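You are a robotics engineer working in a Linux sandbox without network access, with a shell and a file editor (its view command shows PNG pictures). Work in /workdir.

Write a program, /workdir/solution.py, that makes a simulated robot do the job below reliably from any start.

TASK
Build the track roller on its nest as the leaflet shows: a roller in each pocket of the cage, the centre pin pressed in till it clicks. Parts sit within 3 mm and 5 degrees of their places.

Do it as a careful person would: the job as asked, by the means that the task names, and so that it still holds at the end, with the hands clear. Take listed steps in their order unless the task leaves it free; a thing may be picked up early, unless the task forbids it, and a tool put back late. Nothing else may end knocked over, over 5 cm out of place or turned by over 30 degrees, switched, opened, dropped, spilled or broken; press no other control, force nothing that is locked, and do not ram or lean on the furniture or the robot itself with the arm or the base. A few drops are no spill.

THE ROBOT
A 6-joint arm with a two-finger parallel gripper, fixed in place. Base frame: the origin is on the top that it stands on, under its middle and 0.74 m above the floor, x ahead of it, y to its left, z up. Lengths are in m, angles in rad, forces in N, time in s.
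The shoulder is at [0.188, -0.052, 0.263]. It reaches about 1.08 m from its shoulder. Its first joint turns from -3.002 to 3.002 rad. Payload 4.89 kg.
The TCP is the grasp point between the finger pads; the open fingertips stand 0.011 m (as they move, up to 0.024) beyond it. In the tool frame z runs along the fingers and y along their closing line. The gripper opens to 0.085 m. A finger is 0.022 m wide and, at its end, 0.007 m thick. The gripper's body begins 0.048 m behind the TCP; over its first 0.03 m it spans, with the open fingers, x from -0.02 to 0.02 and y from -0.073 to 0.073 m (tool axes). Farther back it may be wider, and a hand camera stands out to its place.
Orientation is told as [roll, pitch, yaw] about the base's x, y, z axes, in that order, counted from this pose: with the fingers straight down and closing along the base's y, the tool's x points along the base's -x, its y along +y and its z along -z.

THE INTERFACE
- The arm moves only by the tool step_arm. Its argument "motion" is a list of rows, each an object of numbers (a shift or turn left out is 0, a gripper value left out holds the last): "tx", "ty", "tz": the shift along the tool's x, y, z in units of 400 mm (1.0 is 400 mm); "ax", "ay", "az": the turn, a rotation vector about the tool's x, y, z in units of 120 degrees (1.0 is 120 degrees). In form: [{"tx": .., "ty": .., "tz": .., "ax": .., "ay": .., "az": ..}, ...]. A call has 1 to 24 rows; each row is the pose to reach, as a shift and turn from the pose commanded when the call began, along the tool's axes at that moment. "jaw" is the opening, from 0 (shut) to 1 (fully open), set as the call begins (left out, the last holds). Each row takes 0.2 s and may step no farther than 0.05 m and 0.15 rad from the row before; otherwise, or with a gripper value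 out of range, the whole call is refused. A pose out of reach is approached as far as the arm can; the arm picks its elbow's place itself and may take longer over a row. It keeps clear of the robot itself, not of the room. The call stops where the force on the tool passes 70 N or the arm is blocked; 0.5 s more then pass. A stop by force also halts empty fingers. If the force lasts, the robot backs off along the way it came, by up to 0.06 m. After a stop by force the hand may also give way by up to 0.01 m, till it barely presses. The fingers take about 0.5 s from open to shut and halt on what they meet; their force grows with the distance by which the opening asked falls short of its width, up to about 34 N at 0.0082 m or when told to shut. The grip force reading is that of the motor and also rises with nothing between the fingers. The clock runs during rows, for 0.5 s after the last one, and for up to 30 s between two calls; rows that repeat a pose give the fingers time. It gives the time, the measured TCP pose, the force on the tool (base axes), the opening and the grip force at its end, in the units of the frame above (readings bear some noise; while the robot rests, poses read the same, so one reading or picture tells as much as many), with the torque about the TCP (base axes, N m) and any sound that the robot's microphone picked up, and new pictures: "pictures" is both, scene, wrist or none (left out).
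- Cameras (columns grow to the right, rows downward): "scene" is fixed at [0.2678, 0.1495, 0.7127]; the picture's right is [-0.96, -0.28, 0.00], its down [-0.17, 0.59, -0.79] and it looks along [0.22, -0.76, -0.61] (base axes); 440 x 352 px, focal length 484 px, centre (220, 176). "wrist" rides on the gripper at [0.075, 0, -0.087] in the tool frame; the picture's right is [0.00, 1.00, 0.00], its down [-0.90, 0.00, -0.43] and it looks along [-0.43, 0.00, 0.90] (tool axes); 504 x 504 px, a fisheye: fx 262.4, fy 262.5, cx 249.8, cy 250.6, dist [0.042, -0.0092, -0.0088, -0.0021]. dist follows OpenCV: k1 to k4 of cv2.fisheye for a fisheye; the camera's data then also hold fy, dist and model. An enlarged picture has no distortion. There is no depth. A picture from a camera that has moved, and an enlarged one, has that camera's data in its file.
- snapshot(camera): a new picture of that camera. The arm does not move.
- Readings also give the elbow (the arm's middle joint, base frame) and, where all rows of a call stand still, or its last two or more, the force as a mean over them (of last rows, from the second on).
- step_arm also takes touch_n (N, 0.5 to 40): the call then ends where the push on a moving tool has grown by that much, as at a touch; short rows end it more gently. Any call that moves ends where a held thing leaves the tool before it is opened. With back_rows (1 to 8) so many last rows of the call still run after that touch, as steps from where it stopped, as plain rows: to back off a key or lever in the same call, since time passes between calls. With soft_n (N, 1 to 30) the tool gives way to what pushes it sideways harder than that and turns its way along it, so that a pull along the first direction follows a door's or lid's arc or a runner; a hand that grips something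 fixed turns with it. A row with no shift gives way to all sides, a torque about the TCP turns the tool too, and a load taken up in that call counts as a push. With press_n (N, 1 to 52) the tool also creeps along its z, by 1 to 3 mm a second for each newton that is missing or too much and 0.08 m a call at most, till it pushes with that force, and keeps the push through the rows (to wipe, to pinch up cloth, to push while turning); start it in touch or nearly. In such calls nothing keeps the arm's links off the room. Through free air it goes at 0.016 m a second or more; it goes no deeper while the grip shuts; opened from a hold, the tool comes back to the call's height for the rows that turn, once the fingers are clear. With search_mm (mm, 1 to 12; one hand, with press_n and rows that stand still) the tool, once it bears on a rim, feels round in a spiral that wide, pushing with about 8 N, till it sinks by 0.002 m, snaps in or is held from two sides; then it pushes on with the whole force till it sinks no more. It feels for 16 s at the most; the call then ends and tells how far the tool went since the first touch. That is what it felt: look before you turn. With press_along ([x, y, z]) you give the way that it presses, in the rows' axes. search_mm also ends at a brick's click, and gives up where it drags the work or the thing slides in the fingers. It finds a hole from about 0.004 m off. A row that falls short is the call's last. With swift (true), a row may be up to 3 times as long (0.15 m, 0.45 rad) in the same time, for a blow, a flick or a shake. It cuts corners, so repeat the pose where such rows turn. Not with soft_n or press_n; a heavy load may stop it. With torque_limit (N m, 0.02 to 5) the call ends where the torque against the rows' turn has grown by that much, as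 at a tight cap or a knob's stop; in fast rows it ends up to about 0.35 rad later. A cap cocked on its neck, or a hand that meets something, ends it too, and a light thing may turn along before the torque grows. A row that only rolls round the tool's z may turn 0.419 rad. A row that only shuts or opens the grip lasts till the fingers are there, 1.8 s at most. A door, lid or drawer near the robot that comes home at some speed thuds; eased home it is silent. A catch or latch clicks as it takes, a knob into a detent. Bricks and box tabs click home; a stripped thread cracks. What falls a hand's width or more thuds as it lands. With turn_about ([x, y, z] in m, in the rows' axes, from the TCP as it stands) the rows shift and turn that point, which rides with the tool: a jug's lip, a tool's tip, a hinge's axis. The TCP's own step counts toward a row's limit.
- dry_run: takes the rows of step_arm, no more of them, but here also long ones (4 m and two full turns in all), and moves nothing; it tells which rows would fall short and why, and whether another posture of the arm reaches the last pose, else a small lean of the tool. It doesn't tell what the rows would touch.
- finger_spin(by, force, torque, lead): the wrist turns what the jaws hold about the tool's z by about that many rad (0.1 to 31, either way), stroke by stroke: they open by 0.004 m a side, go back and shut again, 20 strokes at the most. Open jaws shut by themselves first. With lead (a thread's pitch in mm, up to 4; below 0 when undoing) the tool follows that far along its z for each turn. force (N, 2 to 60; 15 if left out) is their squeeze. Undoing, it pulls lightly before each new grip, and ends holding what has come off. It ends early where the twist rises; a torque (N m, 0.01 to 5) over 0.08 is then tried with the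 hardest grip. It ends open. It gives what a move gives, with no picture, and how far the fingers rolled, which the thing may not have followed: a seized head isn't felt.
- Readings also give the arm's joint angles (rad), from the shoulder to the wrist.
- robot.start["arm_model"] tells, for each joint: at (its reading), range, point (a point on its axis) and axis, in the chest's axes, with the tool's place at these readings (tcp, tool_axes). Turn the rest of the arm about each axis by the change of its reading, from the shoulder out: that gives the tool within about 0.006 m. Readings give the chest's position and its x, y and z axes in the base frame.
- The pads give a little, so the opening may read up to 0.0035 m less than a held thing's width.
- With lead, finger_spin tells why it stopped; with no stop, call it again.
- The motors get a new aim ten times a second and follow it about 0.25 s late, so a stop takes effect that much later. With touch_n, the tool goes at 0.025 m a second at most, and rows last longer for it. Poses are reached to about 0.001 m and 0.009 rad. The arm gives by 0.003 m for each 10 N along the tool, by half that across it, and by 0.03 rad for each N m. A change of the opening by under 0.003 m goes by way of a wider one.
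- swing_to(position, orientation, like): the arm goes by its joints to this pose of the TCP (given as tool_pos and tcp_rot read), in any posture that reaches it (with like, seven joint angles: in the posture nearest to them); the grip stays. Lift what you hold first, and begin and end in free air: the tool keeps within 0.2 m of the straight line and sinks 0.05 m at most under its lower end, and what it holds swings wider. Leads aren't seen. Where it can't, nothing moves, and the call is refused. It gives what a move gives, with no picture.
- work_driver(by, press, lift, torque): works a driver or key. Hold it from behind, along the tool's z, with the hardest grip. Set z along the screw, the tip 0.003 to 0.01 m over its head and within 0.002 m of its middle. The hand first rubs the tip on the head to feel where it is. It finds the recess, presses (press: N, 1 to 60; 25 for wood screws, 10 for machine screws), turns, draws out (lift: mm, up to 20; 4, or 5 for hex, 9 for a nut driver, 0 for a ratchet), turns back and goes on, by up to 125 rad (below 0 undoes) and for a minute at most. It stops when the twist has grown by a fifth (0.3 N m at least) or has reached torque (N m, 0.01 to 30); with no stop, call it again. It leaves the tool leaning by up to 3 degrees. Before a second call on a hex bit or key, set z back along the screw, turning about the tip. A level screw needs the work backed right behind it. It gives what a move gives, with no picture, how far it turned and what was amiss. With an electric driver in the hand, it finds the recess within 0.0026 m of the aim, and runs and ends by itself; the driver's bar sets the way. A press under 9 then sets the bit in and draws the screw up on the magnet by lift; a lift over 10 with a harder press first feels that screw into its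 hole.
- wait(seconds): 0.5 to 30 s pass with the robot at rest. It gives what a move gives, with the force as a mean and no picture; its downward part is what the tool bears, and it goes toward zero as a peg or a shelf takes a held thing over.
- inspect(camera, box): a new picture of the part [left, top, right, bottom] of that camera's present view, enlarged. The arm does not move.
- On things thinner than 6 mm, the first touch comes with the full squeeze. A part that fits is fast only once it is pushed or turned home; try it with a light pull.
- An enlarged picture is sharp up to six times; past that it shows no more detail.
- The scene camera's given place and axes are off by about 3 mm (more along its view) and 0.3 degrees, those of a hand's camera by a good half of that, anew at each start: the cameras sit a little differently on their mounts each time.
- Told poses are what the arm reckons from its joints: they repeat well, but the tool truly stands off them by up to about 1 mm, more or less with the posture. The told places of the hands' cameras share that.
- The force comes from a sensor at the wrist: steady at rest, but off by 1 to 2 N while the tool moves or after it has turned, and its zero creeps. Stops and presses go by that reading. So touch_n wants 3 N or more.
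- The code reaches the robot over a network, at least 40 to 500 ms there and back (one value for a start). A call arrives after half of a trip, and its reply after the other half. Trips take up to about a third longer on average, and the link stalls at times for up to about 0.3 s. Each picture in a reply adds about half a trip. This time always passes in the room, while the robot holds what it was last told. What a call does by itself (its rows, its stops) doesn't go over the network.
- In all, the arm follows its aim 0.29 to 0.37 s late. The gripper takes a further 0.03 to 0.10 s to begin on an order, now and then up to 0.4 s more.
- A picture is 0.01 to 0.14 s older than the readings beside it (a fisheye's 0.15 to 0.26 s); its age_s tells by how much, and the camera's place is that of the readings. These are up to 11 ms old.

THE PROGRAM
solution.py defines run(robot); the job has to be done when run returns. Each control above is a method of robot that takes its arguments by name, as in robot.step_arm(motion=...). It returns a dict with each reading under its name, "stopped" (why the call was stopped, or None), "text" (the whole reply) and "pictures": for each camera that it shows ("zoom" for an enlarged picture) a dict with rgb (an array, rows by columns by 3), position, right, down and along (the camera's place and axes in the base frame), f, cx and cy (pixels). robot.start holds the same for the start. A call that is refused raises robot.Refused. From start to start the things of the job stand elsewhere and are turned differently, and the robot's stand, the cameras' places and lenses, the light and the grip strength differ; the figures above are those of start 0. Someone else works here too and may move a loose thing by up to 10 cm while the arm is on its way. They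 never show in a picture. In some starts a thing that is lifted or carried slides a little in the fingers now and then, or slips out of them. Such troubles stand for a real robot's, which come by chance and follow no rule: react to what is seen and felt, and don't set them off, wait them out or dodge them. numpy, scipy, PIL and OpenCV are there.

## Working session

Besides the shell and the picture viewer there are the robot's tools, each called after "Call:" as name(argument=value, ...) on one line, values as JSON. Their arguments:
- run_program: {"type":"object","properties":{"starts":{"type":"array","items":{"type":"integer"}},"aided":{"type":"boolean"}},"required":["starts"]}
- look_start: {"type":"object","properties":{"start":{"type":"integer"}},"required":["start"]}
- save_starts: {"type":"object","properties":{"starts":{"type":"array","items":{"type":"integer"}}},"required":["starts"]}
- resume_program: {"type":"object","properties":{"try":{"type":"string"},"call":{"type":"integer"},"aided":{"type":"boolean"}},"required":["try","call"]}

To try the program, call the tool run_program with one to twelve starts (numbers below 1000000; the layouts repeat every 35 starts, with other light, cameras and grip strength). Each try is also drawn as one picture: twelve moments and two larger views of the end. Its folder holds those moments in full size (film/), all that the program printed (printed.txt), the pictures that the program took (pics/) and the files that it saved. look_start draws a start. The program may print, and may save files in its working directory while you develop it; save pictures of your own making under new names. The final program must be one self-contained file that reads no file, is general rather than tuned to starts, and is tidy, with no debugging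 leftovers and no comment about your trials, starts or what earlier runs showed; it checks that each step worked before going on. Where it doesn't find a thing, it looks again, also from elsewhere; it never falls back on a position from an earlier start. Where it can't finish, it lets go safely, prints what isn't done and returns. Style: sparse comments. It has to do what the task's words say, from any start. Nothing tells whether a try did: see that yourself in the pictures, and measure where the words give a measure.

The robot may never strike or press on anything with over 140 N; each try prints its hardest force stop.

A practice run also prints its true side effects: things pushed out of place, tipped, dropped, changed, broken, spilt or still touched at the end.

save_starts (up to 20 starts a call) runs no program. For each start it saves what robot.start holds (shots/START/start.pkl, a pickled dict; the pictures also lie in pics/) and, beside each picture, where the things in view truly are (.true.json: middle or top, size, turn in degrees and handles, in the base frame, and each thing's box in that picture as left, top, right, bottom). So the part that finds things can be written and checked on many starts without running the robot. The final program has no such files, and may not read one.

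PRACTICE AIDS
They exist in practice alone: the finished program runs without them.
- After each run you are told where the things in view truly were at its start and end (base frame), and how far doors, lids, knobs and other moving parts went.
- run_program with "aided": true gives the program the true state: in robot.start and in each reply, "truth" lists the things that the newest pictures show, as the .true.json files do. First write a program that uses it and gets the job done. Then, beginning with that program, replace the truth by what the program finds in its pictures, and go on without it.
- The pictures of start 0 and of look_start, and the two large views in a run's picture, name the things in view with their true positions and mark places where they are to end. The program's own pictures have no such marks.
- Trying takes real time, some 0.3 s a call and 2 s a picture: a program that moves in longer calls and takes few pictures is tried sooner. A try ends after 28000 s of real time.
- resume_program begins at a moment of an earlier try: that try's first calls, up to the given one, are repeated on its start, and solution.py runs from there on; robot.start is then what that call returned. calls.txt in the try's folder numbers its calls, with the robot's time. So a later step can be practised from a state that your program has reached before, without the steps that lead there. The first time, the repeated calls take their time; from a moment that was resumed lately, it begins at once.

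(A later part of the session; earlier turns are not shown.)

View /workdir/tmp/a.png

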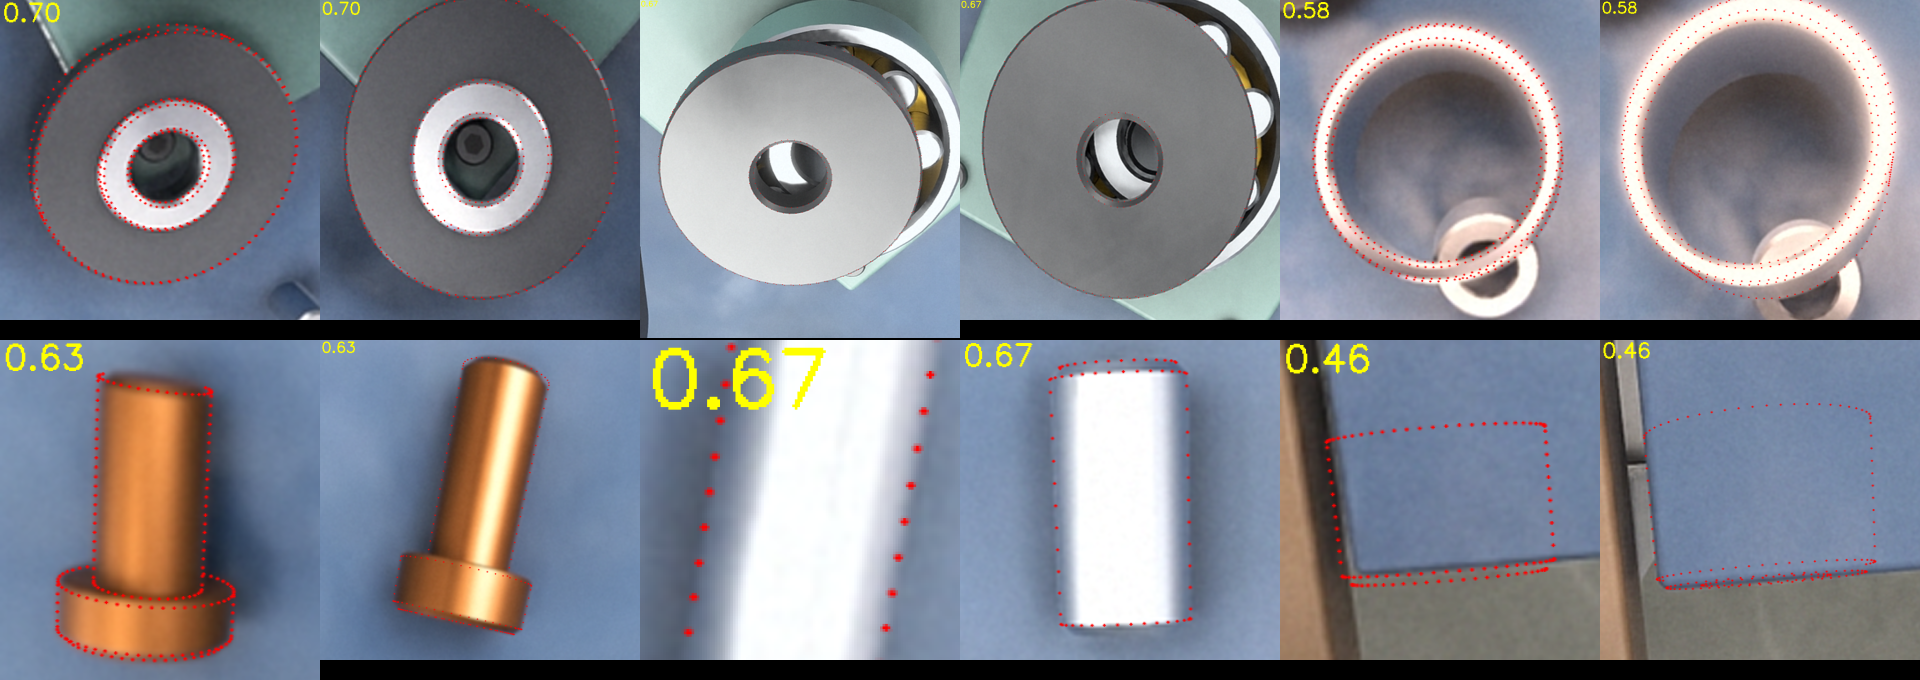

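```bash
cd /workdir && ls && wc -l dev/*.py && cat mk.sh && cat dev/a_vision.py
```

```text
dev
mk.sh
n.sh
pics
runs
shots
solution.py
start0
tmp
  552 dev/a_vision.py
  191 dev/b_arm.py
  338 dev/c_bench.py
  390 dev/d_job.py
   28 dev/e1.py
   43 dev/e2.py
   34 dev/hook.py
   68 dev/lib0.py
   11 dev/x3.py
   10 dev/x4.py
   16 dev/x5.py
   31 dev/x6.py
   32 dev/x7.py
   11 dev/z_run.py
 1755 total
#!/bin/bash
cd /workdir; cat dev/[a-d]_*.py dev/hook.py dev/${1:-x4}.py > solution.py && python3 -c "import solution"
"""Builds the track roller on its nest in the order of the leaflet."""
import re
from contextlib import suppress
from itertools import product

import cv2
import numpy as np
from scipy.optimize import least_squares
from scipy.spatial import Delaunay
from scipy.spatial.transform import Rotation

MM = 1e-3
TURN = 2 * np.pi
UP = np.array([0.0, 0.0, 1.0])
FINGERS_DOWN = np.diag([-1.0, 1.0, -1.0])
FULL_OPENING = 0.085
norm = np.linalg.norm


class Mishap(Exception):
    """A step went wrong and has to be tried again."""


class GiveUp(Exception):
    """The job cannot go on."""


def unit(v):
    return v / (norm(v, axis=-1, keepdims=True) + 1e-12)


def rot(vector):
    return Rotation.from_rotvec(vector).as_matrix()


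def rot_z(angle):
    return rot([0, 0, angle])


def heading(angle):
    return np.stack([np.cos(angle), np.sin(angle), np.zeros_like(angle, float)], -1)


def circle(radius, n=24):
    return radius * heading(np.arange(n) * TURN / n)


def bearing(v):
    return np.arctan2(v[1], v[0])


def wrap(angle, period=TURN):
    return (angle + period / 2) % period - period / 2


def at_height(p, z):
    return np.array([p[0], p[1], z])


def apart(a, b):
    return norm((a - b)[..., :2], axis=-1)


def attitude(yaw, lean=0.0):
    """Tool axes with the camera toward `yaw` and the fingertips leaning out the same way."""
    return rot_z(yaw + np.pi) @ rot([0, lean, 0]) @ FINGERS_DOWN


def tip_length(opening):
    """How far the fingertips stand beyond the TCP; they swing on parallel links."""
    return 0.0243 - 0.0572 + np.sqrt(0.0572 ** 2 - (opening / 2 - 0.005) ** 2)


# ---------------------------------------------------------------- shapes

class Shape:
    """The edges of a thing and the solids that hide them. Arguments are in mm."""

    def __init__(self, name, radius, height, period=None):
        self.name, self.radius, self.height, self.period = name, radius * MM, height * MM, period
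        self.points = self.tangents = self.underside = np.zeros((0, 3))
        self.tubes, self.walls, self.boxes = [], [], []
        self.size = np.hypot(self.radius, self.height / 2)
        self.chance = 0.3 + 1 / radius  # the quality of fit that mere clutter can reach

    def edge(self, points, tangents):
        self.points = np.vstack([self.points, points * MM])
        self.tangents = np.vstack([self.tangents, np.broadcast_to(tangents, points.shape)])
        return self

    def arc(self, r, z, at=(0, 0), span=(0, TURN)):
        n = max(4, int((span[1] - span[0]) * (3 + 0.4 * r)))
        a = span[0] + (np.arange(n) + 0.5) / n * (span[1] - span[0])
        return self.edge(at_height(at, z) + r * heading(a), heading(a + np.pi / 2))

    def lines(self, corners, spacing):
        for a, b in zip(np.array(corners[:-1], float), np.array(corners[1:], float)):
            n = max(2, int(norm(b - a) / spacing))
            self.edge(a + np.outer((np.arange(n) + 0.5) / n, b - a), unit(b - a))
        return self

    def solid(self, inner, outer, low, high, at=(0, 0)):
        self.tubes.append(np.array([at[0], at[1], inner or -9, outer, low, high]) * MM)
        return self

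    def ring(self, inner, outer, low, high, bevel, bore_bevel=0.0, at=(0, 0), foot=None):
        foot = bevel if foot is None else foot
        self.arc(outer - bevel, high, at).arc(outer, high - bevel, at).arc(outer, low + foot, at)
        if inner:
            self.arc(inner + bore_bevel, high, at).arc(inner, high - bore_bevel, at)
        for r in np.linspace(inner + bore_bevel, outer - bevel, int((outer - inner) / 5) + 2):
            self.underside = np.vstack([self.underside, (at_height(at, low) + circle(r, int(r) + 2)) * MM])
        self.walls.append(np.array([at[0], at[1], outer, low + foot, high - bevel]) * MM)
        self.solid(inner + bore_bevel, outer - bevel, low, high, at)
        return self.solid(inner, outer, low + foot, high - max(bevel, bore_bevel), at)

    def block(self, x, y, high):
        self.boxes.append(np.array([[-x, -y, 0], [x, y, high]]) * MM)
        return self.lines([(-x, -y, high), (x, -y, high), (x, y, high), (-x, y, high), (-x, -y, high)], 3)


PITCH, POCKET = 20.1, 5.35


def cage_shape():
    cage = Shape("roller cage", 24.5, 10, TURN / 8).ring(14.9, 24.4, 0, 2.5, 0.3, 0.7)
    for a in np.arange(8) * TURN / 8:
        turn, centre = rot_z(a + TURN / 16), PITCH * heading(a)
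        cage.arc(POCKET, 10, centre, (a + 0.95, a + 2.5)).arc(POCKET, 10, centre, (a - 2.5, a - 0.95))
        cage.lines(np.array([(23.2, -5, 10), (24.2, 0, 10), (23.2, 5, 10)]) @ turn.T, 1.5)
        cage.lines(np.array([(15.7, -3, 10), (15.7, 3, 10)]) @ turn.T, 1.5)
        for x, y, r in ((18.1, 0, 2.3), (21.2, 0, 2.9), (22.4, 2.6, 1.1), (22.4, -2.6, 1.1)):
            cage.solid(0, r, 2.5, 10, turn @ [x, y, 0])
    return cage


def nest_shape():
    nest = Shape("nest", 70, 27.5, np.pi).block(54.8, 44.9, 8.7)
    nest.boxes.append(np.array([[-53, -43, 0], [53, 43, 9.9]]) * MM)
    nest.ring(0, 24, 10, 24, 0.85, foot=0).ring(0, 7.7, 24, 27.5, 1.0, foot=0)
    for at in ((46, 36), (-46, 36), (46, -36), (-46, -36)):
        nest.arc(1.95, 13.05, at).arc(4.2, 12.3, at).solid(0, 4.2, 10, 12.3, at)
    return nest


def rack_shape():
    rack = Shape("rack", 73, 10, np.pi).block(64, 35, 10)
    for x in (-48, -16, 16, 48):
        rack.arc(5.5, 10, (x, 19)).arc(5.5, 10, (x, -19))
    return rack


def hand_shape(opening):
    hand, half, tip = Shape("hand", 75, 0), opening / 2, tip_length(opening)
    for side in (1, -1):
        for x, y0, y1, z0, z1 in ((0.011, half, half + 0.008, tip - 0.038, tip),
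                                  (0.008, half, half + 0.015, tip - 0.038, tip),
                                  (0.015, half, half + 0.03, tip - 0.052, tip - 0.036),
                                  (0.02, 0.6 * half, 0.075, -0.06, tip - 0.05),
                                  (0.036, 0, 0.075, -0.15, -0.058)):
            hand.boxes.append(np.sort([[-x, side * y0, z0], [x, side * y1, z1]], 0))
    return hand


NEST, CAGE, RACK = nest_shape(), cage_shape(), rack_shape()
LEAFLET = Shape("leaflet", 210, 265, TURN).lines([(-210, 0, 2), (210, 0, 2), (210, 152, 265), (-210, 152, 265),
                                                  (-210, 0, 2)], 8)
BLOCK = Shape("block", 31, 22, TURN / 4).block(22, 22, 22).arc(8.2, 22)
STEPPED = Shape("stepped side plate", 28.5, 10.5).ring(0, 28.5, 0, 8, 0.5).ring(7.9, 14.5, 8, 10.5, 0.7, 0.85, foot=0)
ROLLER = Shape("roller", 5, 18).ring(0, 5, 0, 18, 0.75)
INNER = Shape("inner ring", 14.8, 20).ring(7.95, 14.8, 0, 20, 1.2, 0.85)
OUTER = Shape("outer ring", 30, 22).ring(25.4, 30, 0, 22, 0.65, 1.2)
FLAT = Shape("flat side plate", 28.5, 8).ring(8, 28.5, 0, 8, 0.5, 1.0)
PIN = Shape("centre pin", 12.5, 43.2).ring(0, 12.5, 34, 43.2, 1.2, foot=0).ring(0, 7.7, 0, 35, 1.0)
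BOSS_HEIGHT, CAGE_FLOOR, SHANK = 24 * MM, 2.5 * MM, 33.2 * MM
SAFE_HEIGHT = PIN.height + 0.007
PARTS = [STEPPED, CAGE] + [ROLLER] * 8 + [INNER, OUTER, FLAT, PIN]


class Thing:
    """A shape at a pose; `pos` is the middle of its foot."""

    def __init__(self, shape, pos, axes=np.eye(3), quality=0.0):
        self.shape, self.pos, self.axes = shape, np.array(pos, float), axes
        self.quality, self.evidence = quality, 0.0

    @property
    def middle(self):
        return self.pos + self.axes[:, 2] * self.shape.height / 2

    @property
    def top(self):
        return self.pos + self.axes[:, 2] * self.shape.height

    @property
    def yaw(self):
        return bearing(self.axes[:, 0])

    @property
    def tilt(self):
        return np.arccos(np.clip(self.axes[2, 2], -1, 1))

    @property
    def surface(self):
        return self.world(np.vstack([self.shape.points, self.shape.underside]))

    def moved(self, shift=0.0, turn=np.eye(3)):
        pos = self.middle + shift + turn @ (self.pos - self.middle)
        return Thing(self.shape, pos, turn @ self.axes, self.quality)

    def local(self, points):
        return (points - self.pos) @ self.axes

    def world(self, points):
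        return points @ self.axes.T + self.pos

    def upright(self):
        return Thing(self.shape, self.middle - self.shape.height / 2 * UP, rot_z(self.yaw), self.quality)

    def overlaps(self, other, depth=MM, hollow=False):
        if self.shape is other.shape and norm(self.middle - other.middle) < self.shape.radius:
            return True
        return any(a.distance(b.surface, hollow or a.shape is OUTER).min() < -depth
                   or not hollow and a.distance((b.pos + b.middle)[None] / 2, a.shape is OUTER)[0] < -depth
                   for a, b in ((self, other), (other, self)))

    def distance(self, points, hollow=False):
        """How far points lie outside the thing; its bore counts as filled unless it is taken as hollow."""
        p = self.local(points)
        x, y, z = p.T
        if self.shape is LEAFLET:
            solids = [[np.abs(x) - self.shape.radius, 0.5 * z - 0.866 * y, z - self.shape.height]]
        else:
            solids = [np.maximum(low - p, p - high).T for low, high in self.shape.boxes]
            for tx, ty, inner, outer, low, high in self.shape.tubes:
                r = np.hypot(x - tx, y - ty)
                solids.append([np.maximum(r - outer, inner - r if hollow else -1), np.maximum(low - z, z - high)])
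        return np.min([norm(np.maximum(s, 0), axis=0) + np.minimum(np.max(s, 0), 0) for s in solids], 0)

    def hides(self, points, eye, margin):
        p = self.local(points)
        d = self.local(eye) - p + 1e-12
        hidden = np.zeros(len(p), bool)
        for x, y, inner, outer, low, high in self.shape.tubes:
            t = np.clip(np.sort([(low - margin - p[:, 2]) / d[:, 2], (high + margin - p[:, 2]) / d[:, 2]], 0), 0, 1)
            q, e = p[:, :2] - [x, y], d[:, :2]
            closest = np.clip(-(q * e).sum(1) / (e * e).sum(1), *t)
            near, first, last = (norm(q + s[:, None] * e, axis=1) for s in (closest, *t))
            hidden |= (t[0] < t[1]) & (near < outer + margin) & (np.maximum(first, last) > inner - margin)
        for low, high in self.shape.boxes:
            a, b = (low - margin - p) / d, (high + margin - p) / d
            hidden |= np.maximum(np.minimum(a, b).max(1), 0) < np.minimum(np.maximum(a, b).min(1), 1)
        return hidden

    def edges(self, eye):
        """Points and tangents, in the thing's frame, of the edges that it shows to the eye."""
        points, tangents = [self.shape.points], [self.shape.tangents]
        for x, y, r, low, high in self.shape.walls:
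            z = np.arange(low + 0.7 * MM, high - 0.5 * MM, 1.5 * MM)
            to_eye = self.local(eye)[:2] - [x, y]
            if norm(to_eye) > 1.5 * r:
                for side in (1, -1):
                    a = bearing(to_eye) + side * np.arccos(r / norm(to_eye))
                    points.append([x, y, 0] + r * heading(a) + np.outer(z, UP))
                    tangents.append(np.tile(UP, (len(z), 1)))
        points, tangents = np.vstack(points), np.vstack(tangents)
        seen = ~self.hides(self.world(points), eye, -0.05 * MM)
        return points[seen], tangents[seen]

    def outline(self, view, others=()):
        points, tangents = self.edges(view.pos)
        world = self.world(points)
        seen = view.sees(world)
        for other in others:
            seen &= ~other.hides(world, view.pos, 0.1 * MM)
        return points[seen], tangents[seen]


# ---------------------------------------------------------------- seeing

def sample(image, uv):
    flat = uv.reshape(-1, 2).astype(np.float32)
    rows = np.pad(flat, ((0, -len(flat) % 1024 or 1024), (0, 0))).reshape(-1, 1024, 2)
    values = cv2.remap(image, rows, None, cv2.INTER_LINEAR, borderMode=cv2.BORDER_REPLICATE)
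    return values.reshape((-1,) + image.shape[2:])[:len(flat)].reshape(uv.shape[:-1] + image.shape[2:])


def edge_field(image, blur):
    """Direction of the edges as a doubled angle; its length saturates with their contrast."""
    smooth = cv2.GaussianBlur(image, (0, 0), blur)
    gx, gy = cv2.Sobel(smooth, -1, 1, 0) / 8, cv2.Sobel(smooth, -1, 0, 1) / 8
    xx, yy, xy = (cv2.transform(g, np.ones((1, 3))) for g in (gx * gx, gy * gy, gx * gy))
    field = np.dstack([xx - yy, 2 * xy]) / (xx + yy + np.float32(100 / (blur ** 2 + 1)))[..., None]
    field[[0, -1]] = field[:, [0, -1]] = 0
    return field


class View:
    """A picture with its camera, at the told pose unless a better one is given."""

    def __init__(self, picture, pose=None, hand=None):
        self.image, self.hand = picture["rgb"].astype(np.float32), hand
        u, _, v = np.linalg.svd(np.array([picture[k] for k in ("right", "down", "along")], float).T)
        self.pos, self.axes = self.given = pose or (np.array(picture["position"], float), u @ v)
        self.focal = np.array([picture["f"], picture.get("fy", picture["f"])])
        self.centre = np.array([picture["cx"], picture["cy"]]) - 0.5
        self.size = np.array(self.image.shape[1::-1])
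        self.fisheye = np.r_[picture["dist"][::-1], 1] if picture.get("model") == "fisheye" else None
        self.mask, self.fields = np.ones(self.image.shape[:2], np.float32), {}

    def remount(self, mount):
        """Shifts and turns the camera, in its own axes, from the pose that was given."""
        self.pos, self.axes = self.given[0] + self.given[1] @ mount[:3], self.given[1] @ rot(mount[3:])

    def project(self, points):
        q = (points - self.pos) @ self.axes
        if self.fisheye is None:
            scale = 1 / np.maximum(q[..., 2], 1e-3)
        else:
            r = np.hypot(q[..., 0], q[..., 1]) + 1e-12
            angle = np.minimum(np.arctan2(r, q[..., 2]), 1.4)
            scale = angle * np.polyval(self.fisheye, angle ** 2) / r
        return q[..., :2] * scale[..., None] * self.focal + self.centre

    def sees(self, points):
        uv = self.project(points)
        seen = ((uv > 3) & (uv < self.size - 4)).all(1)
        if self.fisheye is not None:
            seen &= norm(uv - self.centre, axis=1) < 0.56 * self.size[0]
        if self.hand:
            seen &= ~self.hand.hides(points, self.pos, 0.3 * MM)
        return seen

    def pixel(self, point):
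        """The width that a pixel covers at this point."""
        return norm(point - self.pos) / self.focal[0]

    def normals(self, thing, points, tangents):
        uv = self.project(thing.world(points))
        along = unit(self.project(thing.world(points + tangents * 1e-4)) - uv)
        return uv, along[:, ::-1] * [1, -1]

    def tone(self, points, mix=(1, 0, -1)):
        """How much more red than blue, or of another mix of the colours, the picture shows at these points."""
        return np.median(np.log(sample(self.image, self.project(points)) + 12) @ mix)

    def shows(self, thing):
        return len(thing.outline(self)[0]) > 0.6 * len(thing.edges(self.pos)[0])

    def field(self, blur):
        if blur not in self.fields:
            self.fields[blur] = edge_field(self.image, blur) * self.mask[..., None]
        return self.fields[blur]

    def ignore(self, things):
        """Blanks out the edges that these things account for."""
        self.fields = {}
        for thing in things:
            points, tangents = thing.outline(self)
            ends = self.project(thing.world(points[:, None] + tangents[:, None] * [[-1.7 * MM], [1.7 * MM]]))
            width = int(1.2 * MM / self.pixel(thing.middle)) + 2
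            cv2.polylines(self.mask, list(np.rint(ends).astype(np.int32)), False, 0, width)

    def blank(self, points):
        """Blanks out all that lies between these points."""
        self.fields, ahead = {}, points[(points - self.pos) @ self.axes[:, 2] > 0.02]
        if len(ahead) > 2:
            cv2.fillConvexPoly(self.mask, cv2.convexHull(np.rint(self.project(ahead)).astype(np.int32)), 0)


def search(view, thing, span, step, turns=(0.0,), others=()):
    """The pose within `span` of the thing, on its level, at which its outline meets most edges."""
    field = view.field(max(0.7, round(0.6 * step / view.pixel(thing.middle), 1)))
    line = np.arange(-round(span / step), round(span / step) + 1) * step
    shifts = np.stack(np.meshgrid(line, line, [0.0]), -1).reshape(-1, 3)
    shifts = shifts[norm(shifts, axis=1) <= span + step / 2]
    best = Thing(thing.shape, thing.pos, thing.axes)
    for turn in turns:
        turned = thing.moved(turn=rot_z(turn))
        points, tangents = turned.outline(view, others)
        if len(points) < 12:
            continue
        thin = slice(None, None, len(points) // 200 + 1)
        nx, ny = view.normals(turned, points[thin], tangents[thin])[1].T
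        found = sample(field, view.project(turned.world(points[thin]) + shifts[:, None]))
        score = (found[..., 0] @ (nx * nx - ny * ny) + found[..., 1] @ (2 * nx * ny)) / len(nx)
        if score.max() > best.quality:
            best = turned.moved(shifts[score.argmax()])
            best.quality = score.max()
    return best


class Edges:
    """The sharp edges that a view shows on both sides of a thing's outline."""
    STEP = 0.25

    def __init__(self, view, thing, span, others=()):
        self.view = view
        self.points, tangents = thing.outline(view, others)
        self.uv, self.normal = view.normals(thing, self.points, tangents)
        self.half = int((span / view.pixel(thing.middle) * 1.4 + 3) / self.STEP)
        self.offsets = np.arange(-self.half, self.half + 1) * self.STEP
        smooth = cv2.GaussianBlur(view.image, (0, 0), 0.7)
        across, along = self.normal[:, None], self.normal[:, None, ::-1] * [1, -1]
        uv = self.uv[:, None] + across * self.offsets[:, None]
        slope = norm(sum(sample(smooth, uv + k * along + 0.75 * across) - sample(smooth, uv + k * along - 0.75 * across)
                         for k in (-1.5, 0, 1.5)), axis=-1) / 4.5
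        peak = (slope > np.roll(slope, 1, 1)) & (slope >= np.roll(slope, -1, 1))
        peak[:, [0, -1]] = False
        self.strength = (peak * slope ** 2 / (slope ** 2 + 25) * sample(view.mask, uv)).astype(np.float32)

    def offset(self, thing):
        return ((self.view.project(thing.world(self.points)) - self.uv) * self.normal).sum(1)

    def match(self, thing, tolerance=1.0):
        """For each point of the outline, the offset of the edge that it meets and how well it does."""
        weight = self.strength * np.exp(-0.5 * ((self.offsets - self.offset(thing)[:, None]) / tolerance) ** 2)
        return self.offsets[weight.argmax(1)], weight.max(1)

    def quality(self, thing):
        """The share of the outline that meets edges; all sides of a lying thing count alike."""
        slack = 0.13 * MM + 0.004 * min(thing.shape.radius, 0.03)
        met = self.match(thing, max(1.0, slack / self.view.pixel(thing.middle)))[1]
        if thing.tilt < 0.8:
            return met.mean()
        outward = self.normal * np.sign(((self.uv - self.view.project(thing.middle)) * self.normal).sum(1))[:, None]
        return np.average(met, weights=1 / ((outward @ outward.T > 0.7).sum(1) + 5))

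    def rate(self, thing, shifts, ways):
        """How well the outline meets edges after each of these small shifts along `ways`."""
        rates = np.array([(self.offset(thing.moved(way * 1e-4)) - self.offset(thing)) / 1e-4 for way in ways])
        width = max(1.0, shifts.max() / 10 / self.view.pixel(thing.middle)) / self.STEP
        kernel = np.exp(-0.5 * (np.arange(-int(3 * width), int(3 * width) + 1) / width) ** 2)
        reward = np.minimum(cv2.filter2D(self.strength, -1, kernel[None], borderType=cv2.BORDER_CONSTANT), 1)
        index = np.rint((self.offset(thing) + shifts @ rates) / self.STEP).astype(int) + self.half
        return reward[np.arange(len(reward)), np.clip(index, 0, 2 * self.half)].sum(1)


LEVEL, SPACE = np.eye(3)[:2], np.eye(3)


def refine(views, thing, span=1.2 * MM, ways=LEVEL, turns=(), others=()):
    """Fits the outline to one view or several by shifts along `ways` and turns about `turns`."""
    found = [Edges(view, thing, span, others) for view in np.atleast_1d(views)]
    if min(len(edges.points) for edges in found) < 12:
        return Thing(thing.shape, thing.pos, thing.axes)
    widest = max(2.0, 0.5 * span / found[0].view.pixel(thing.middle) * bool(len(turns)))
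    turns = list(turns) + [thing.axes[:, 2]] * bool(thing.shape.period)
    moves = np.array([np.r_[w, 0, 0, 0] * MM for w in ways] + [np.r_[0, 0, 0, t] * 0.05 for t in turns])

    def offsets(pose):
        return np.concatenate([edges.offset(pose) for edges in found])

    # Trying all small shifts first keeps a bevel's two edges from being mixed up.
    shifts = np.array(list(product(np.linspace(-span, span, 17), repeat=len(ways))))
    thing = thing.moved(shifts[sum(edges.rate(thing, shifts, ways) for edges in found).argmax()] @ ways)
    for tolerance in np.r_[np.geomspace(widest, 1, int(2 * widest)), 1, 1]:
        now, (target, weight) = offsets(thing), np.hstack([edges.match(thing, tolerance) for edges in found])
        rates = np.array([offsets(thing.moved(m[:3], rot(m[3:]))) - now for m in moves * 0.01]) / 0.01
        move = np.linalg.solve(rates * weight @ rates.T + np.eye(len(moves)), rates * weight @ (target - now)) @ moves
        thing = thing.moved(move[:3], rot(move[3:]))
    thing.quality = np.mean([edges.quality(thing) for edges in found])
    thing.evidence = thing.quality ** 3 * len(found[0].points)
    return thing


def triangulate(views, thing, span, others=()):
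    """Fits an upright thing in each view and puts it where the lines of sight to its top meet."""
    fits = [refine(view, thing, span, others=others) for view in views]
    weights = [1.001 * np.eye(3) - np.outer(*[unit(fit.top - view.pos)] * 2) for view, fit in zip(views, fits)]
    top = np.linalg.solve(sum(weights), sum(weight @ fit.top for weight, fit in zip(weights, fits)))
    thing = fits[-1].moved(top - fits[-1].top)
    thing.quality = np.mean([fit.quality for fit in fits])
    return thing


def locate(view, thing, span, any_turn=True, others=()):
    """Finds a thing that stands within `span` of where it is thought to be."""
    step = max(0.6 * MM, span / 14)
    turns = (0.0,)
    if thing.shape.period and any_turn:
        turns = np.arange(-0.5, 0.5, 1.6 * step / thing.shape.radius / thing.shape.period) * thing.shape.period
    thing = search(view, thing, span, step, turns, others)
    if step > 0.9 * MM:
        turns = np.arange(-2, 3) * 0.5 * step / thing.shape.radius if thing.shape.period else (0.0,)
        thing = search(view, thing, 2 * step, 0.6 * MM, turns, others)
    return refine(view, thing, others=others)


def scan(view, thing, span, turns=(0.0,)):
    """All poses within `span` of a standing thing at which the view shows edges like those of its top."""
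    cell, shape = 0.8 * MM, thing.shape
    line = np.arange(-span - shape.radius, span + shape.radius, cell)
    grid = np.stack(np.meshgrid(line, line, [0.0]), -1)[:, :, 0]
    field = edge_field(sample(view.image, view.project(grid + thing.pos + (shape.height - MM) * UP)), 1.0)
    points, tangents = thing.edges(thing.pos + UP)
    top, half, scores = points[:, 2] > shape.height - 5 * MM, int(shape.radius / cell) + 2, []
    for turn in turns:
        axes = rot_z(turn) @ thing.axes
        x, y, _ = np.rint(axes @ points[top].T / cell).astype(int) + half
        tx, ty, _ = axes @ tangents[top].T
        kernel = np.zeros((2 * half + 1, 2 * half + 1, 2), np.float32)
        np.add.at(kernel, (y, x), np.c_[ty * ty - tx * tx, -2 * tx * ty] / len(x))
        scores.append(sum(cv2.filter2D(field[..., k], -1, kernel[..., k]) for k in (0, 1)))
    score, turn = np.max(scores, 0), np.take(turns, np.argmax(scores, 0))
    peaks = (score == cv2.dilate(score, np.ones((half | 1, half | 1)))) & (score > 0.3) & (norm(grid, axis=2) < span)
    order = np.argsort(-score[peaks])[:40]
    return [thing.moved(shift, rot_z(angle)) for shift, angle in zip(grid[peaks][order], turn[peaks][order])]


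def nest_hints(view):
    """Places where the view shows a green patch of the nest's size, best first."""
    cell = 0.004
    grid = np.stack(np.meshgrid(np.arange(-1.1, 1.2, cell), np.arange(-1.1, 1.1, cell), [0.01]), -1)[:, :, 0]
    green = np.log(view.image + 12) @ np.float32([-0.4, 1, -0.6])
    green = sample(np.clip(green - np.median(green), -0.1, 0.15), view.project(grid))
    green = cv2.GaussianBlur(green * view.sees(grid.reshape(-1, 3)).reshape(green.shape), (0, 0), 1.5)

    def around(radius, n):
        shifts = np.rint(circle(radius, n)[:, :2] / cell).astype(int)
        return np.sort([np.roll(green, shift, (0, 1)) for shift in shifts], 0)

    score, hints = around(0.035, 12)[3:9].mean(0) - around(0.085, 16)[-3:].mean(0), []
    score[np.abs(norm(grid, axis=2) - 0.65) > 0.35] = -1
    for _ in range(4):
        hints.append(grid[np.unravel_index(score.argmax(), score.shape)])
        score[apart(grid, hints[-1]) < 0.1] = -1
    return hints


def calibrate(views, nests):
    """The camera's mount and the nest's pose that agree with all views of it, and the misfit in pixels."""
    guess = Thing(NEST, at_height(np.mean([n.pos for n in nests], 0), 0), rot_z(nests[-1].yaw))
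    spread = np.r_[[3 * MM] * 3, [0.006] * 3, 0.02, 0.02, 0.1 * MM, 0.002, 0.002, 0.1]

    def misfit(x):
        nest, errors = guess.moved(x[6:9], rot(x[9:])), [3 * x / spread]
        for edges, (target, weight) in zip(found, matches):
            edges.view.remount(x[:6])
            errors.append((edges.offset(nest) - target) * np.sqrt(weight))
        return np.concatenate(errors)

    x = np.zeros(12)
    for _ in range(3):
        found = [Edges(view, nest, MM) for view, nest in zip(views, nests)]
        matches = [edges.match(nest, 1.3) for edges, nest in zip(found, nests)]
        x = least_squares(misfit, x, x_scale=spread).x
        error = np.sqrt(np.mean(misfit(x) ** 2))
        nests = [refine(view, guess.moved(x[6:9], rot(x[9:])), 0.5 * MM) for view in views]
    return x[:6], guess.moved(x[6:9], rot_z(x[11])), error
```

```bash
cd /workdir && cat dev/b_arm.py
```

```text
# ---------------------------------------------------------------- the arm

class Kinematics:
    """Elbow-up, wrist-down solutions, with link lengths read from the arm's model."""
    LOW = np.array([-2.9, -1.5, 0.25, -1.0, 0.5, -2.93])
    HIGH = np.array([2.9, 1.9, 2.75, 4.6, 2.65, 2.93])

    def __init__(self, start):
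        model = start["arm_model"]
        point, axis, tcp = np.array(model["point"]), np.array(model["axis"]), np.array(model["tcp"])
        self.shoulder = point[0] + start["chest position"]
        self.upper = norm(np.cross(point[3] - point[1], axis[1]))
        self.fore = norm(np.cross(point[4] - point[3], axis[1]))
        self.side = (point[5] - point[0]) @ axis[1]
        self.wrist = (point[5] - point[6]) @ axis[5]
        self.hand = (tcp - point[5]) @ axis[6]

    def joints(self, pos, axes):
        """The six joint angles for a tool pose, or None if it is out of reach."""
        z = axes[:, 2]
        wrist = pos - self.hand * z - self.shoulder
        if norm(wrist[:2]) < 1.3 * self.side:
            return None
        swing = bearing(wrist) - np.arcsin(self.side / norm(wrist[:2]))
        out, left = heading(swing), heading(swing + np.pi / 2)
        link = unit(np.cross(z, left))
        r, h = (wrist - self.wrist * link) @ out, wrist[2] - self.wrist * link[2]
        bend = (r * r + h * h - self.upper ** 2 - self.fore ** 2) / (2 * self.upper * self.fore)
        if abs(bend) > 1:
            return None
        elbow = np.arccos(bend)
        lift = np.arctan2(r, h) - np.arctan2(self.fore * np.sin(elbow), self.upper + self.fore * bend)
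        return np.array([swing, lift, elbow, lift + elbow + np.arctan2(link[2], link @ out),
                         np.arccos(z @ left), np.arctan2(link @ axes[:, 1], -link @ axes[:, 0])])

    def reaches(self, pos, axes):
        q = self.joints(pos, axes)
        return q is not None and (q > self.LOW).all() and (q < self.HIGH).all()

    def chain(self, q):
        """The elbow, the forearm's end, the wrist's two joints, and the tool's pose."""
        out, left = heading(q[0]), heading(q[0] + np.pi / 2)
        elbow = self.shoulder + self.upper * (np.sin(q[1]) * out + np.cos(q[1]) * UP)
        end = elbow + self.fore * (np.sin(q[1] + q[2]) * out + np.cos(q[1] + q[2]) * UP)
        link = np.cos(q[3] - q[1] - q[2]) * out + np.sin(q[3] - q[1] - q[2]) * UP
        z = np.sin(q[4]) * np.cross(left, link) + np.cos(q[4]) * left
        axes = np.array([-link, np.cross(link, z), z]).T @ rot_z(q[5])
        first = end + self.side * left
        second = first + self.wrist * link
        return elbow, end, first, second, second + self.hand * z, axes

    def spheres(self, pos, axes, opening):
        """Centres and radii of balls that cover the hand, its camera, the wrist and the forearm."""
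        half, tip = opening / 2, tip_length(opening)
        finger = [(x, half + y, tip - z, 0) for x in (-0.011, 0, 0.011) for y in (0, 0.008) for z in (0, 0.018, 0.036)]
        finger += [(x, half + 0.014, tip - z, 0) for x in (-0.007, 0, 0.007) for z in (0.002, 0.02)]
        finger += [(0, half + 0.014, tip - 0.048, 0.017), (0, 0.4 * half + 0.036, tip - 0.068, 0.021),
                   (0, 0.055, -0.075, 0.021)]
        body = [(0, 0, -0.09, 0.042), (0, 0, -0.14, 0.045), (0, 0, -0.19, 0.045), (0.08, 0, -0.1, 0.03),
                (0.05, 0, -0.125, 0.025)]
        balls = np.vstack([finger, np.multiply(finger, [1, -1, 1, 1]), body])
        elbow, end, first, second = self.chain(self.joints(pos, axes))[:4]
        links = np.vstack([a + np.outer(np.linspace(low, 1, n), b - a) for a, b, low, n in
                           ((elbow, end, 0.3, 8), (end, first, -0.2, 5), (first, second, -0.3, 4))])
        return np.vstack([balls[:, :3] @ axes.T + pos, links]), np.r_[balls[:, 3], np.full(len(links), 0.047)]


class Arm:
    """Moves the tool to poses in the base frame and takes pictures."""

    def __init__(self, robot):
        self.robot, self.model = robot, Kinematics(robot.start)
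        self.held, self.grip, self.clicked = None, 0.0, False
        self.read(robot.start)
        self.aim, self.aim_axes = self.pos, self.axes
        self.lens = robot.start["pictures"].get("wrist") or robot.snapshot(camera="wrist")["pictures"]["wrist"]
        view = View(self.lens)
        self.camera, self.camera_axes = (view.pos - self.pos) @ self.axes, self.axes.T @ view.axes

    def read(self, reply):
        self.pos = np.array(reply["tool_pos"])
        self.axes = Rotation.from_euler("xyz", reply["tcp_rot"]).as_matrix() @ FINGERS_DOWN
        self.opening, self.stopped = reply["opening"], reply["stopped"] or ""
        self.clicked |= bool(re.search("heard:.*(click|snap)", reply["text"]))

    def follow(self, poses, **options):
        """Runs one row for each pose; tells whether the robot stopped short."""
        for first in range(0, len(poses), 24):
            rows, batch = [], poses[first:first + 24]
            for pos, axes in batch:
                turn = Rotation.from_matrix(self.aim_axes.T @ axes).as_rotvec() / (TURN / 3)
                values = np.r_[(pos - self.aim) @ self.aim_axes / 0.4, turn].tolist()
                rows.append(dict(zip(("tx", "ty", "tz", "ax", "ay", "az"), values)))
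            self.read(self.robot.step_arm(motion=rows, **options))
            way = unit(batch[-1][0] - self.aim)
            self.aim, self.aim_axes = batch[-1]
            if self.stopped:
                self.aim = self.aim + way * ((self.pos - self.aim) @ way)
            if norm(self.pos - self.aim) > 2.5 * MM or norm(self.axes - self.aim_axes) > 0.03:
                self.aim, self.aim_axes = self.pos, self.axes
            if self.held and ("left the tool" in self.stopped or self.opening < 0.3 * self.grip):
                name, self.held = self.held.shape.name, None
                raise Mishap(f"the {name} slipped out")
            if self.stopped:
                return True
        return False

    def line(self, pos, axes=None, stride=0.02):
        axes = self.aim_axes if axes is None else axes
        turn = Rotation.from_matrix(axes @ self.aim_axes.T).as_rotvec()
        n = int(max(norm(pos - self.aim) / stride, norm(turn) / 0.12)) + 1
        return [(self.aim + s * (pos - self.aim), rot(s * turn) @ self.aim_axes) for s in np.arange(1, n + 1) / n]

    def move(self, pos, axes=None, stride=0.02, rest=0, **options):
        poses = self.line(pos, axes, stride)
        return self.follow(poses + poses[-1:] * rest, **options)

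    def jaw(self, opening):
        self.move(self.aim, rest=1, jaw=float(np.clip(opening / FULL_OPENING, 0, 1)))

    def feel(self, z, stride=MM, force=5):
        """Goes straight down to height z or to a touch; tells whether it touched."""
        return self.move(at_height(self.aim, z), stride=stride, touch_n=force)

    def settle(self, pos, axes, point):
        """Comes in afresh till a point of the tool stands true, as the joints stick on small corrections."""
        bias = np.zeros(3)
        for attempt in range(8):
            path = np.array([[3, 0, 5], [3, 0, 5], [1.5, 0, 4], [0, 0, 3], [0, 0, 1.5], [0, 0, 0]]) * MM
            self.follow([(pos + bias + step, axes) for step in path])
            error = at_height(self.pos + self.axes @ point - pos - axes @ point, 0)
            if norm(error) < (0.2 + 0.03 * attempt) * MM:
                break
            bias -= error * (0.5 if attempt else 0.9)
        note("settle", attempt, error * 1e3, bias * 1e3)

    def hold(self, part):
        """Notes how a part sits in the fingers."""
        self.held = Thing(part.shape, (part.pos - self.pos) @ self.axes, self.axes.T @ part.axes, part.quality)
        self.grip = self.opening

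    def load(self, pos, axes):
        """The held part as it stands with the tool at this pose."""
        return Thing(self.held.shape, pos + axes @ self.held.pos, axes @ self.held.axes, self.held.quality)

    def rise(self, height):
        self.move(self.aim + height * UP, stride=0.006)

    def rise_clear(self):
        self.rise(max(0.025, SAFE_HEIGHT + tip_length(0) - self.aim[2]))

    def release(self):
        self.held = None
        self.jaw(self.opening + 0.009)
        self.rise_clear()

    def route(self, pos, axes, height, stride=0.04):
        """Rows that rise to `height`, swing over by the joints and come down; None if out of reach."""
        ends = [(at_height(p, max(p[2], height)), a) for p, a in ((self.aim, self.aim_axes), (pos, axes))]
        start, goal = (self.model.joints(*end) for end in ends)
        if start is None or goal is None:
            return None
        fine = [self.model.chain(start + s * (goal - start))[4:] for s in np.linspace(0, 1, 13)]
        n = int(12 * max(max(norm(a[0] - b[0]) / stride, norm(a[1] - b[1]) / 0.19) for a, b in zip(fine, fine[1:]))) + 1
        poses = [self.model.chain(start + s * (goal - start))[4:] for s in np.r_[(np.arange(n) + 0.5) / n, 1]]
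        rise, fall = (np.linspace(a, b, int(np.ceil(norm(a - b) / 0.025)) + 1)[1:]
                      for a, b in ((self.aim, ends[0][0]), (ends[1][0], pos)))
        return [(p, self.aim_axes) for p in rise] + poses + [(p, axes) for p in fall]

    def camera_pose(self):
        return self.pos + self.axes @ self.camera, self.axes @ self.camera_axes

    def view(self, picture):
        return View(picture, self.camera_pose(), Thing(hand_shape(self.opening), self.pos, self.axes))

    def look(self):
        return self.view(self.robot.snapshot(camera="wrist")["pictures"]["wrist"])

    def zoom(self, point, radius):
        """An enlarged picture of what lies within `radius` of a point."""
        lens = View(self.lens, self.camera_pose())
        x, y, z = (point - lens.pos) @ lens.axes
        spread = np.array([-1, 1]) * max(0.15, np.arctan(radius / norm([x, y, z])))
        across, down = (np.tan(np.clip(np.arctan2(s, z) + spread, -1, 1)) for s in (x, y))
        corners = lens.project(np.stack(np.meshgrid(across, down, [1.0]), -1)[:, :, 0] @ lens.axes.T + lens.pos)
        low = np.clip([corners[:, 0, 0].max(), corners[0, :, 1].max()], 0, lens.size - 40)
        high = np.clip([corners[:, 1, 0].min(), corners[1, :, 1].min()], low + 40, lens.size)
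        reply = self.robot.inspect(camera="wrist", box=np.r_[low, high].astype(int).tolist())
        return self.view(reply["pictures"]["zoom"])
```

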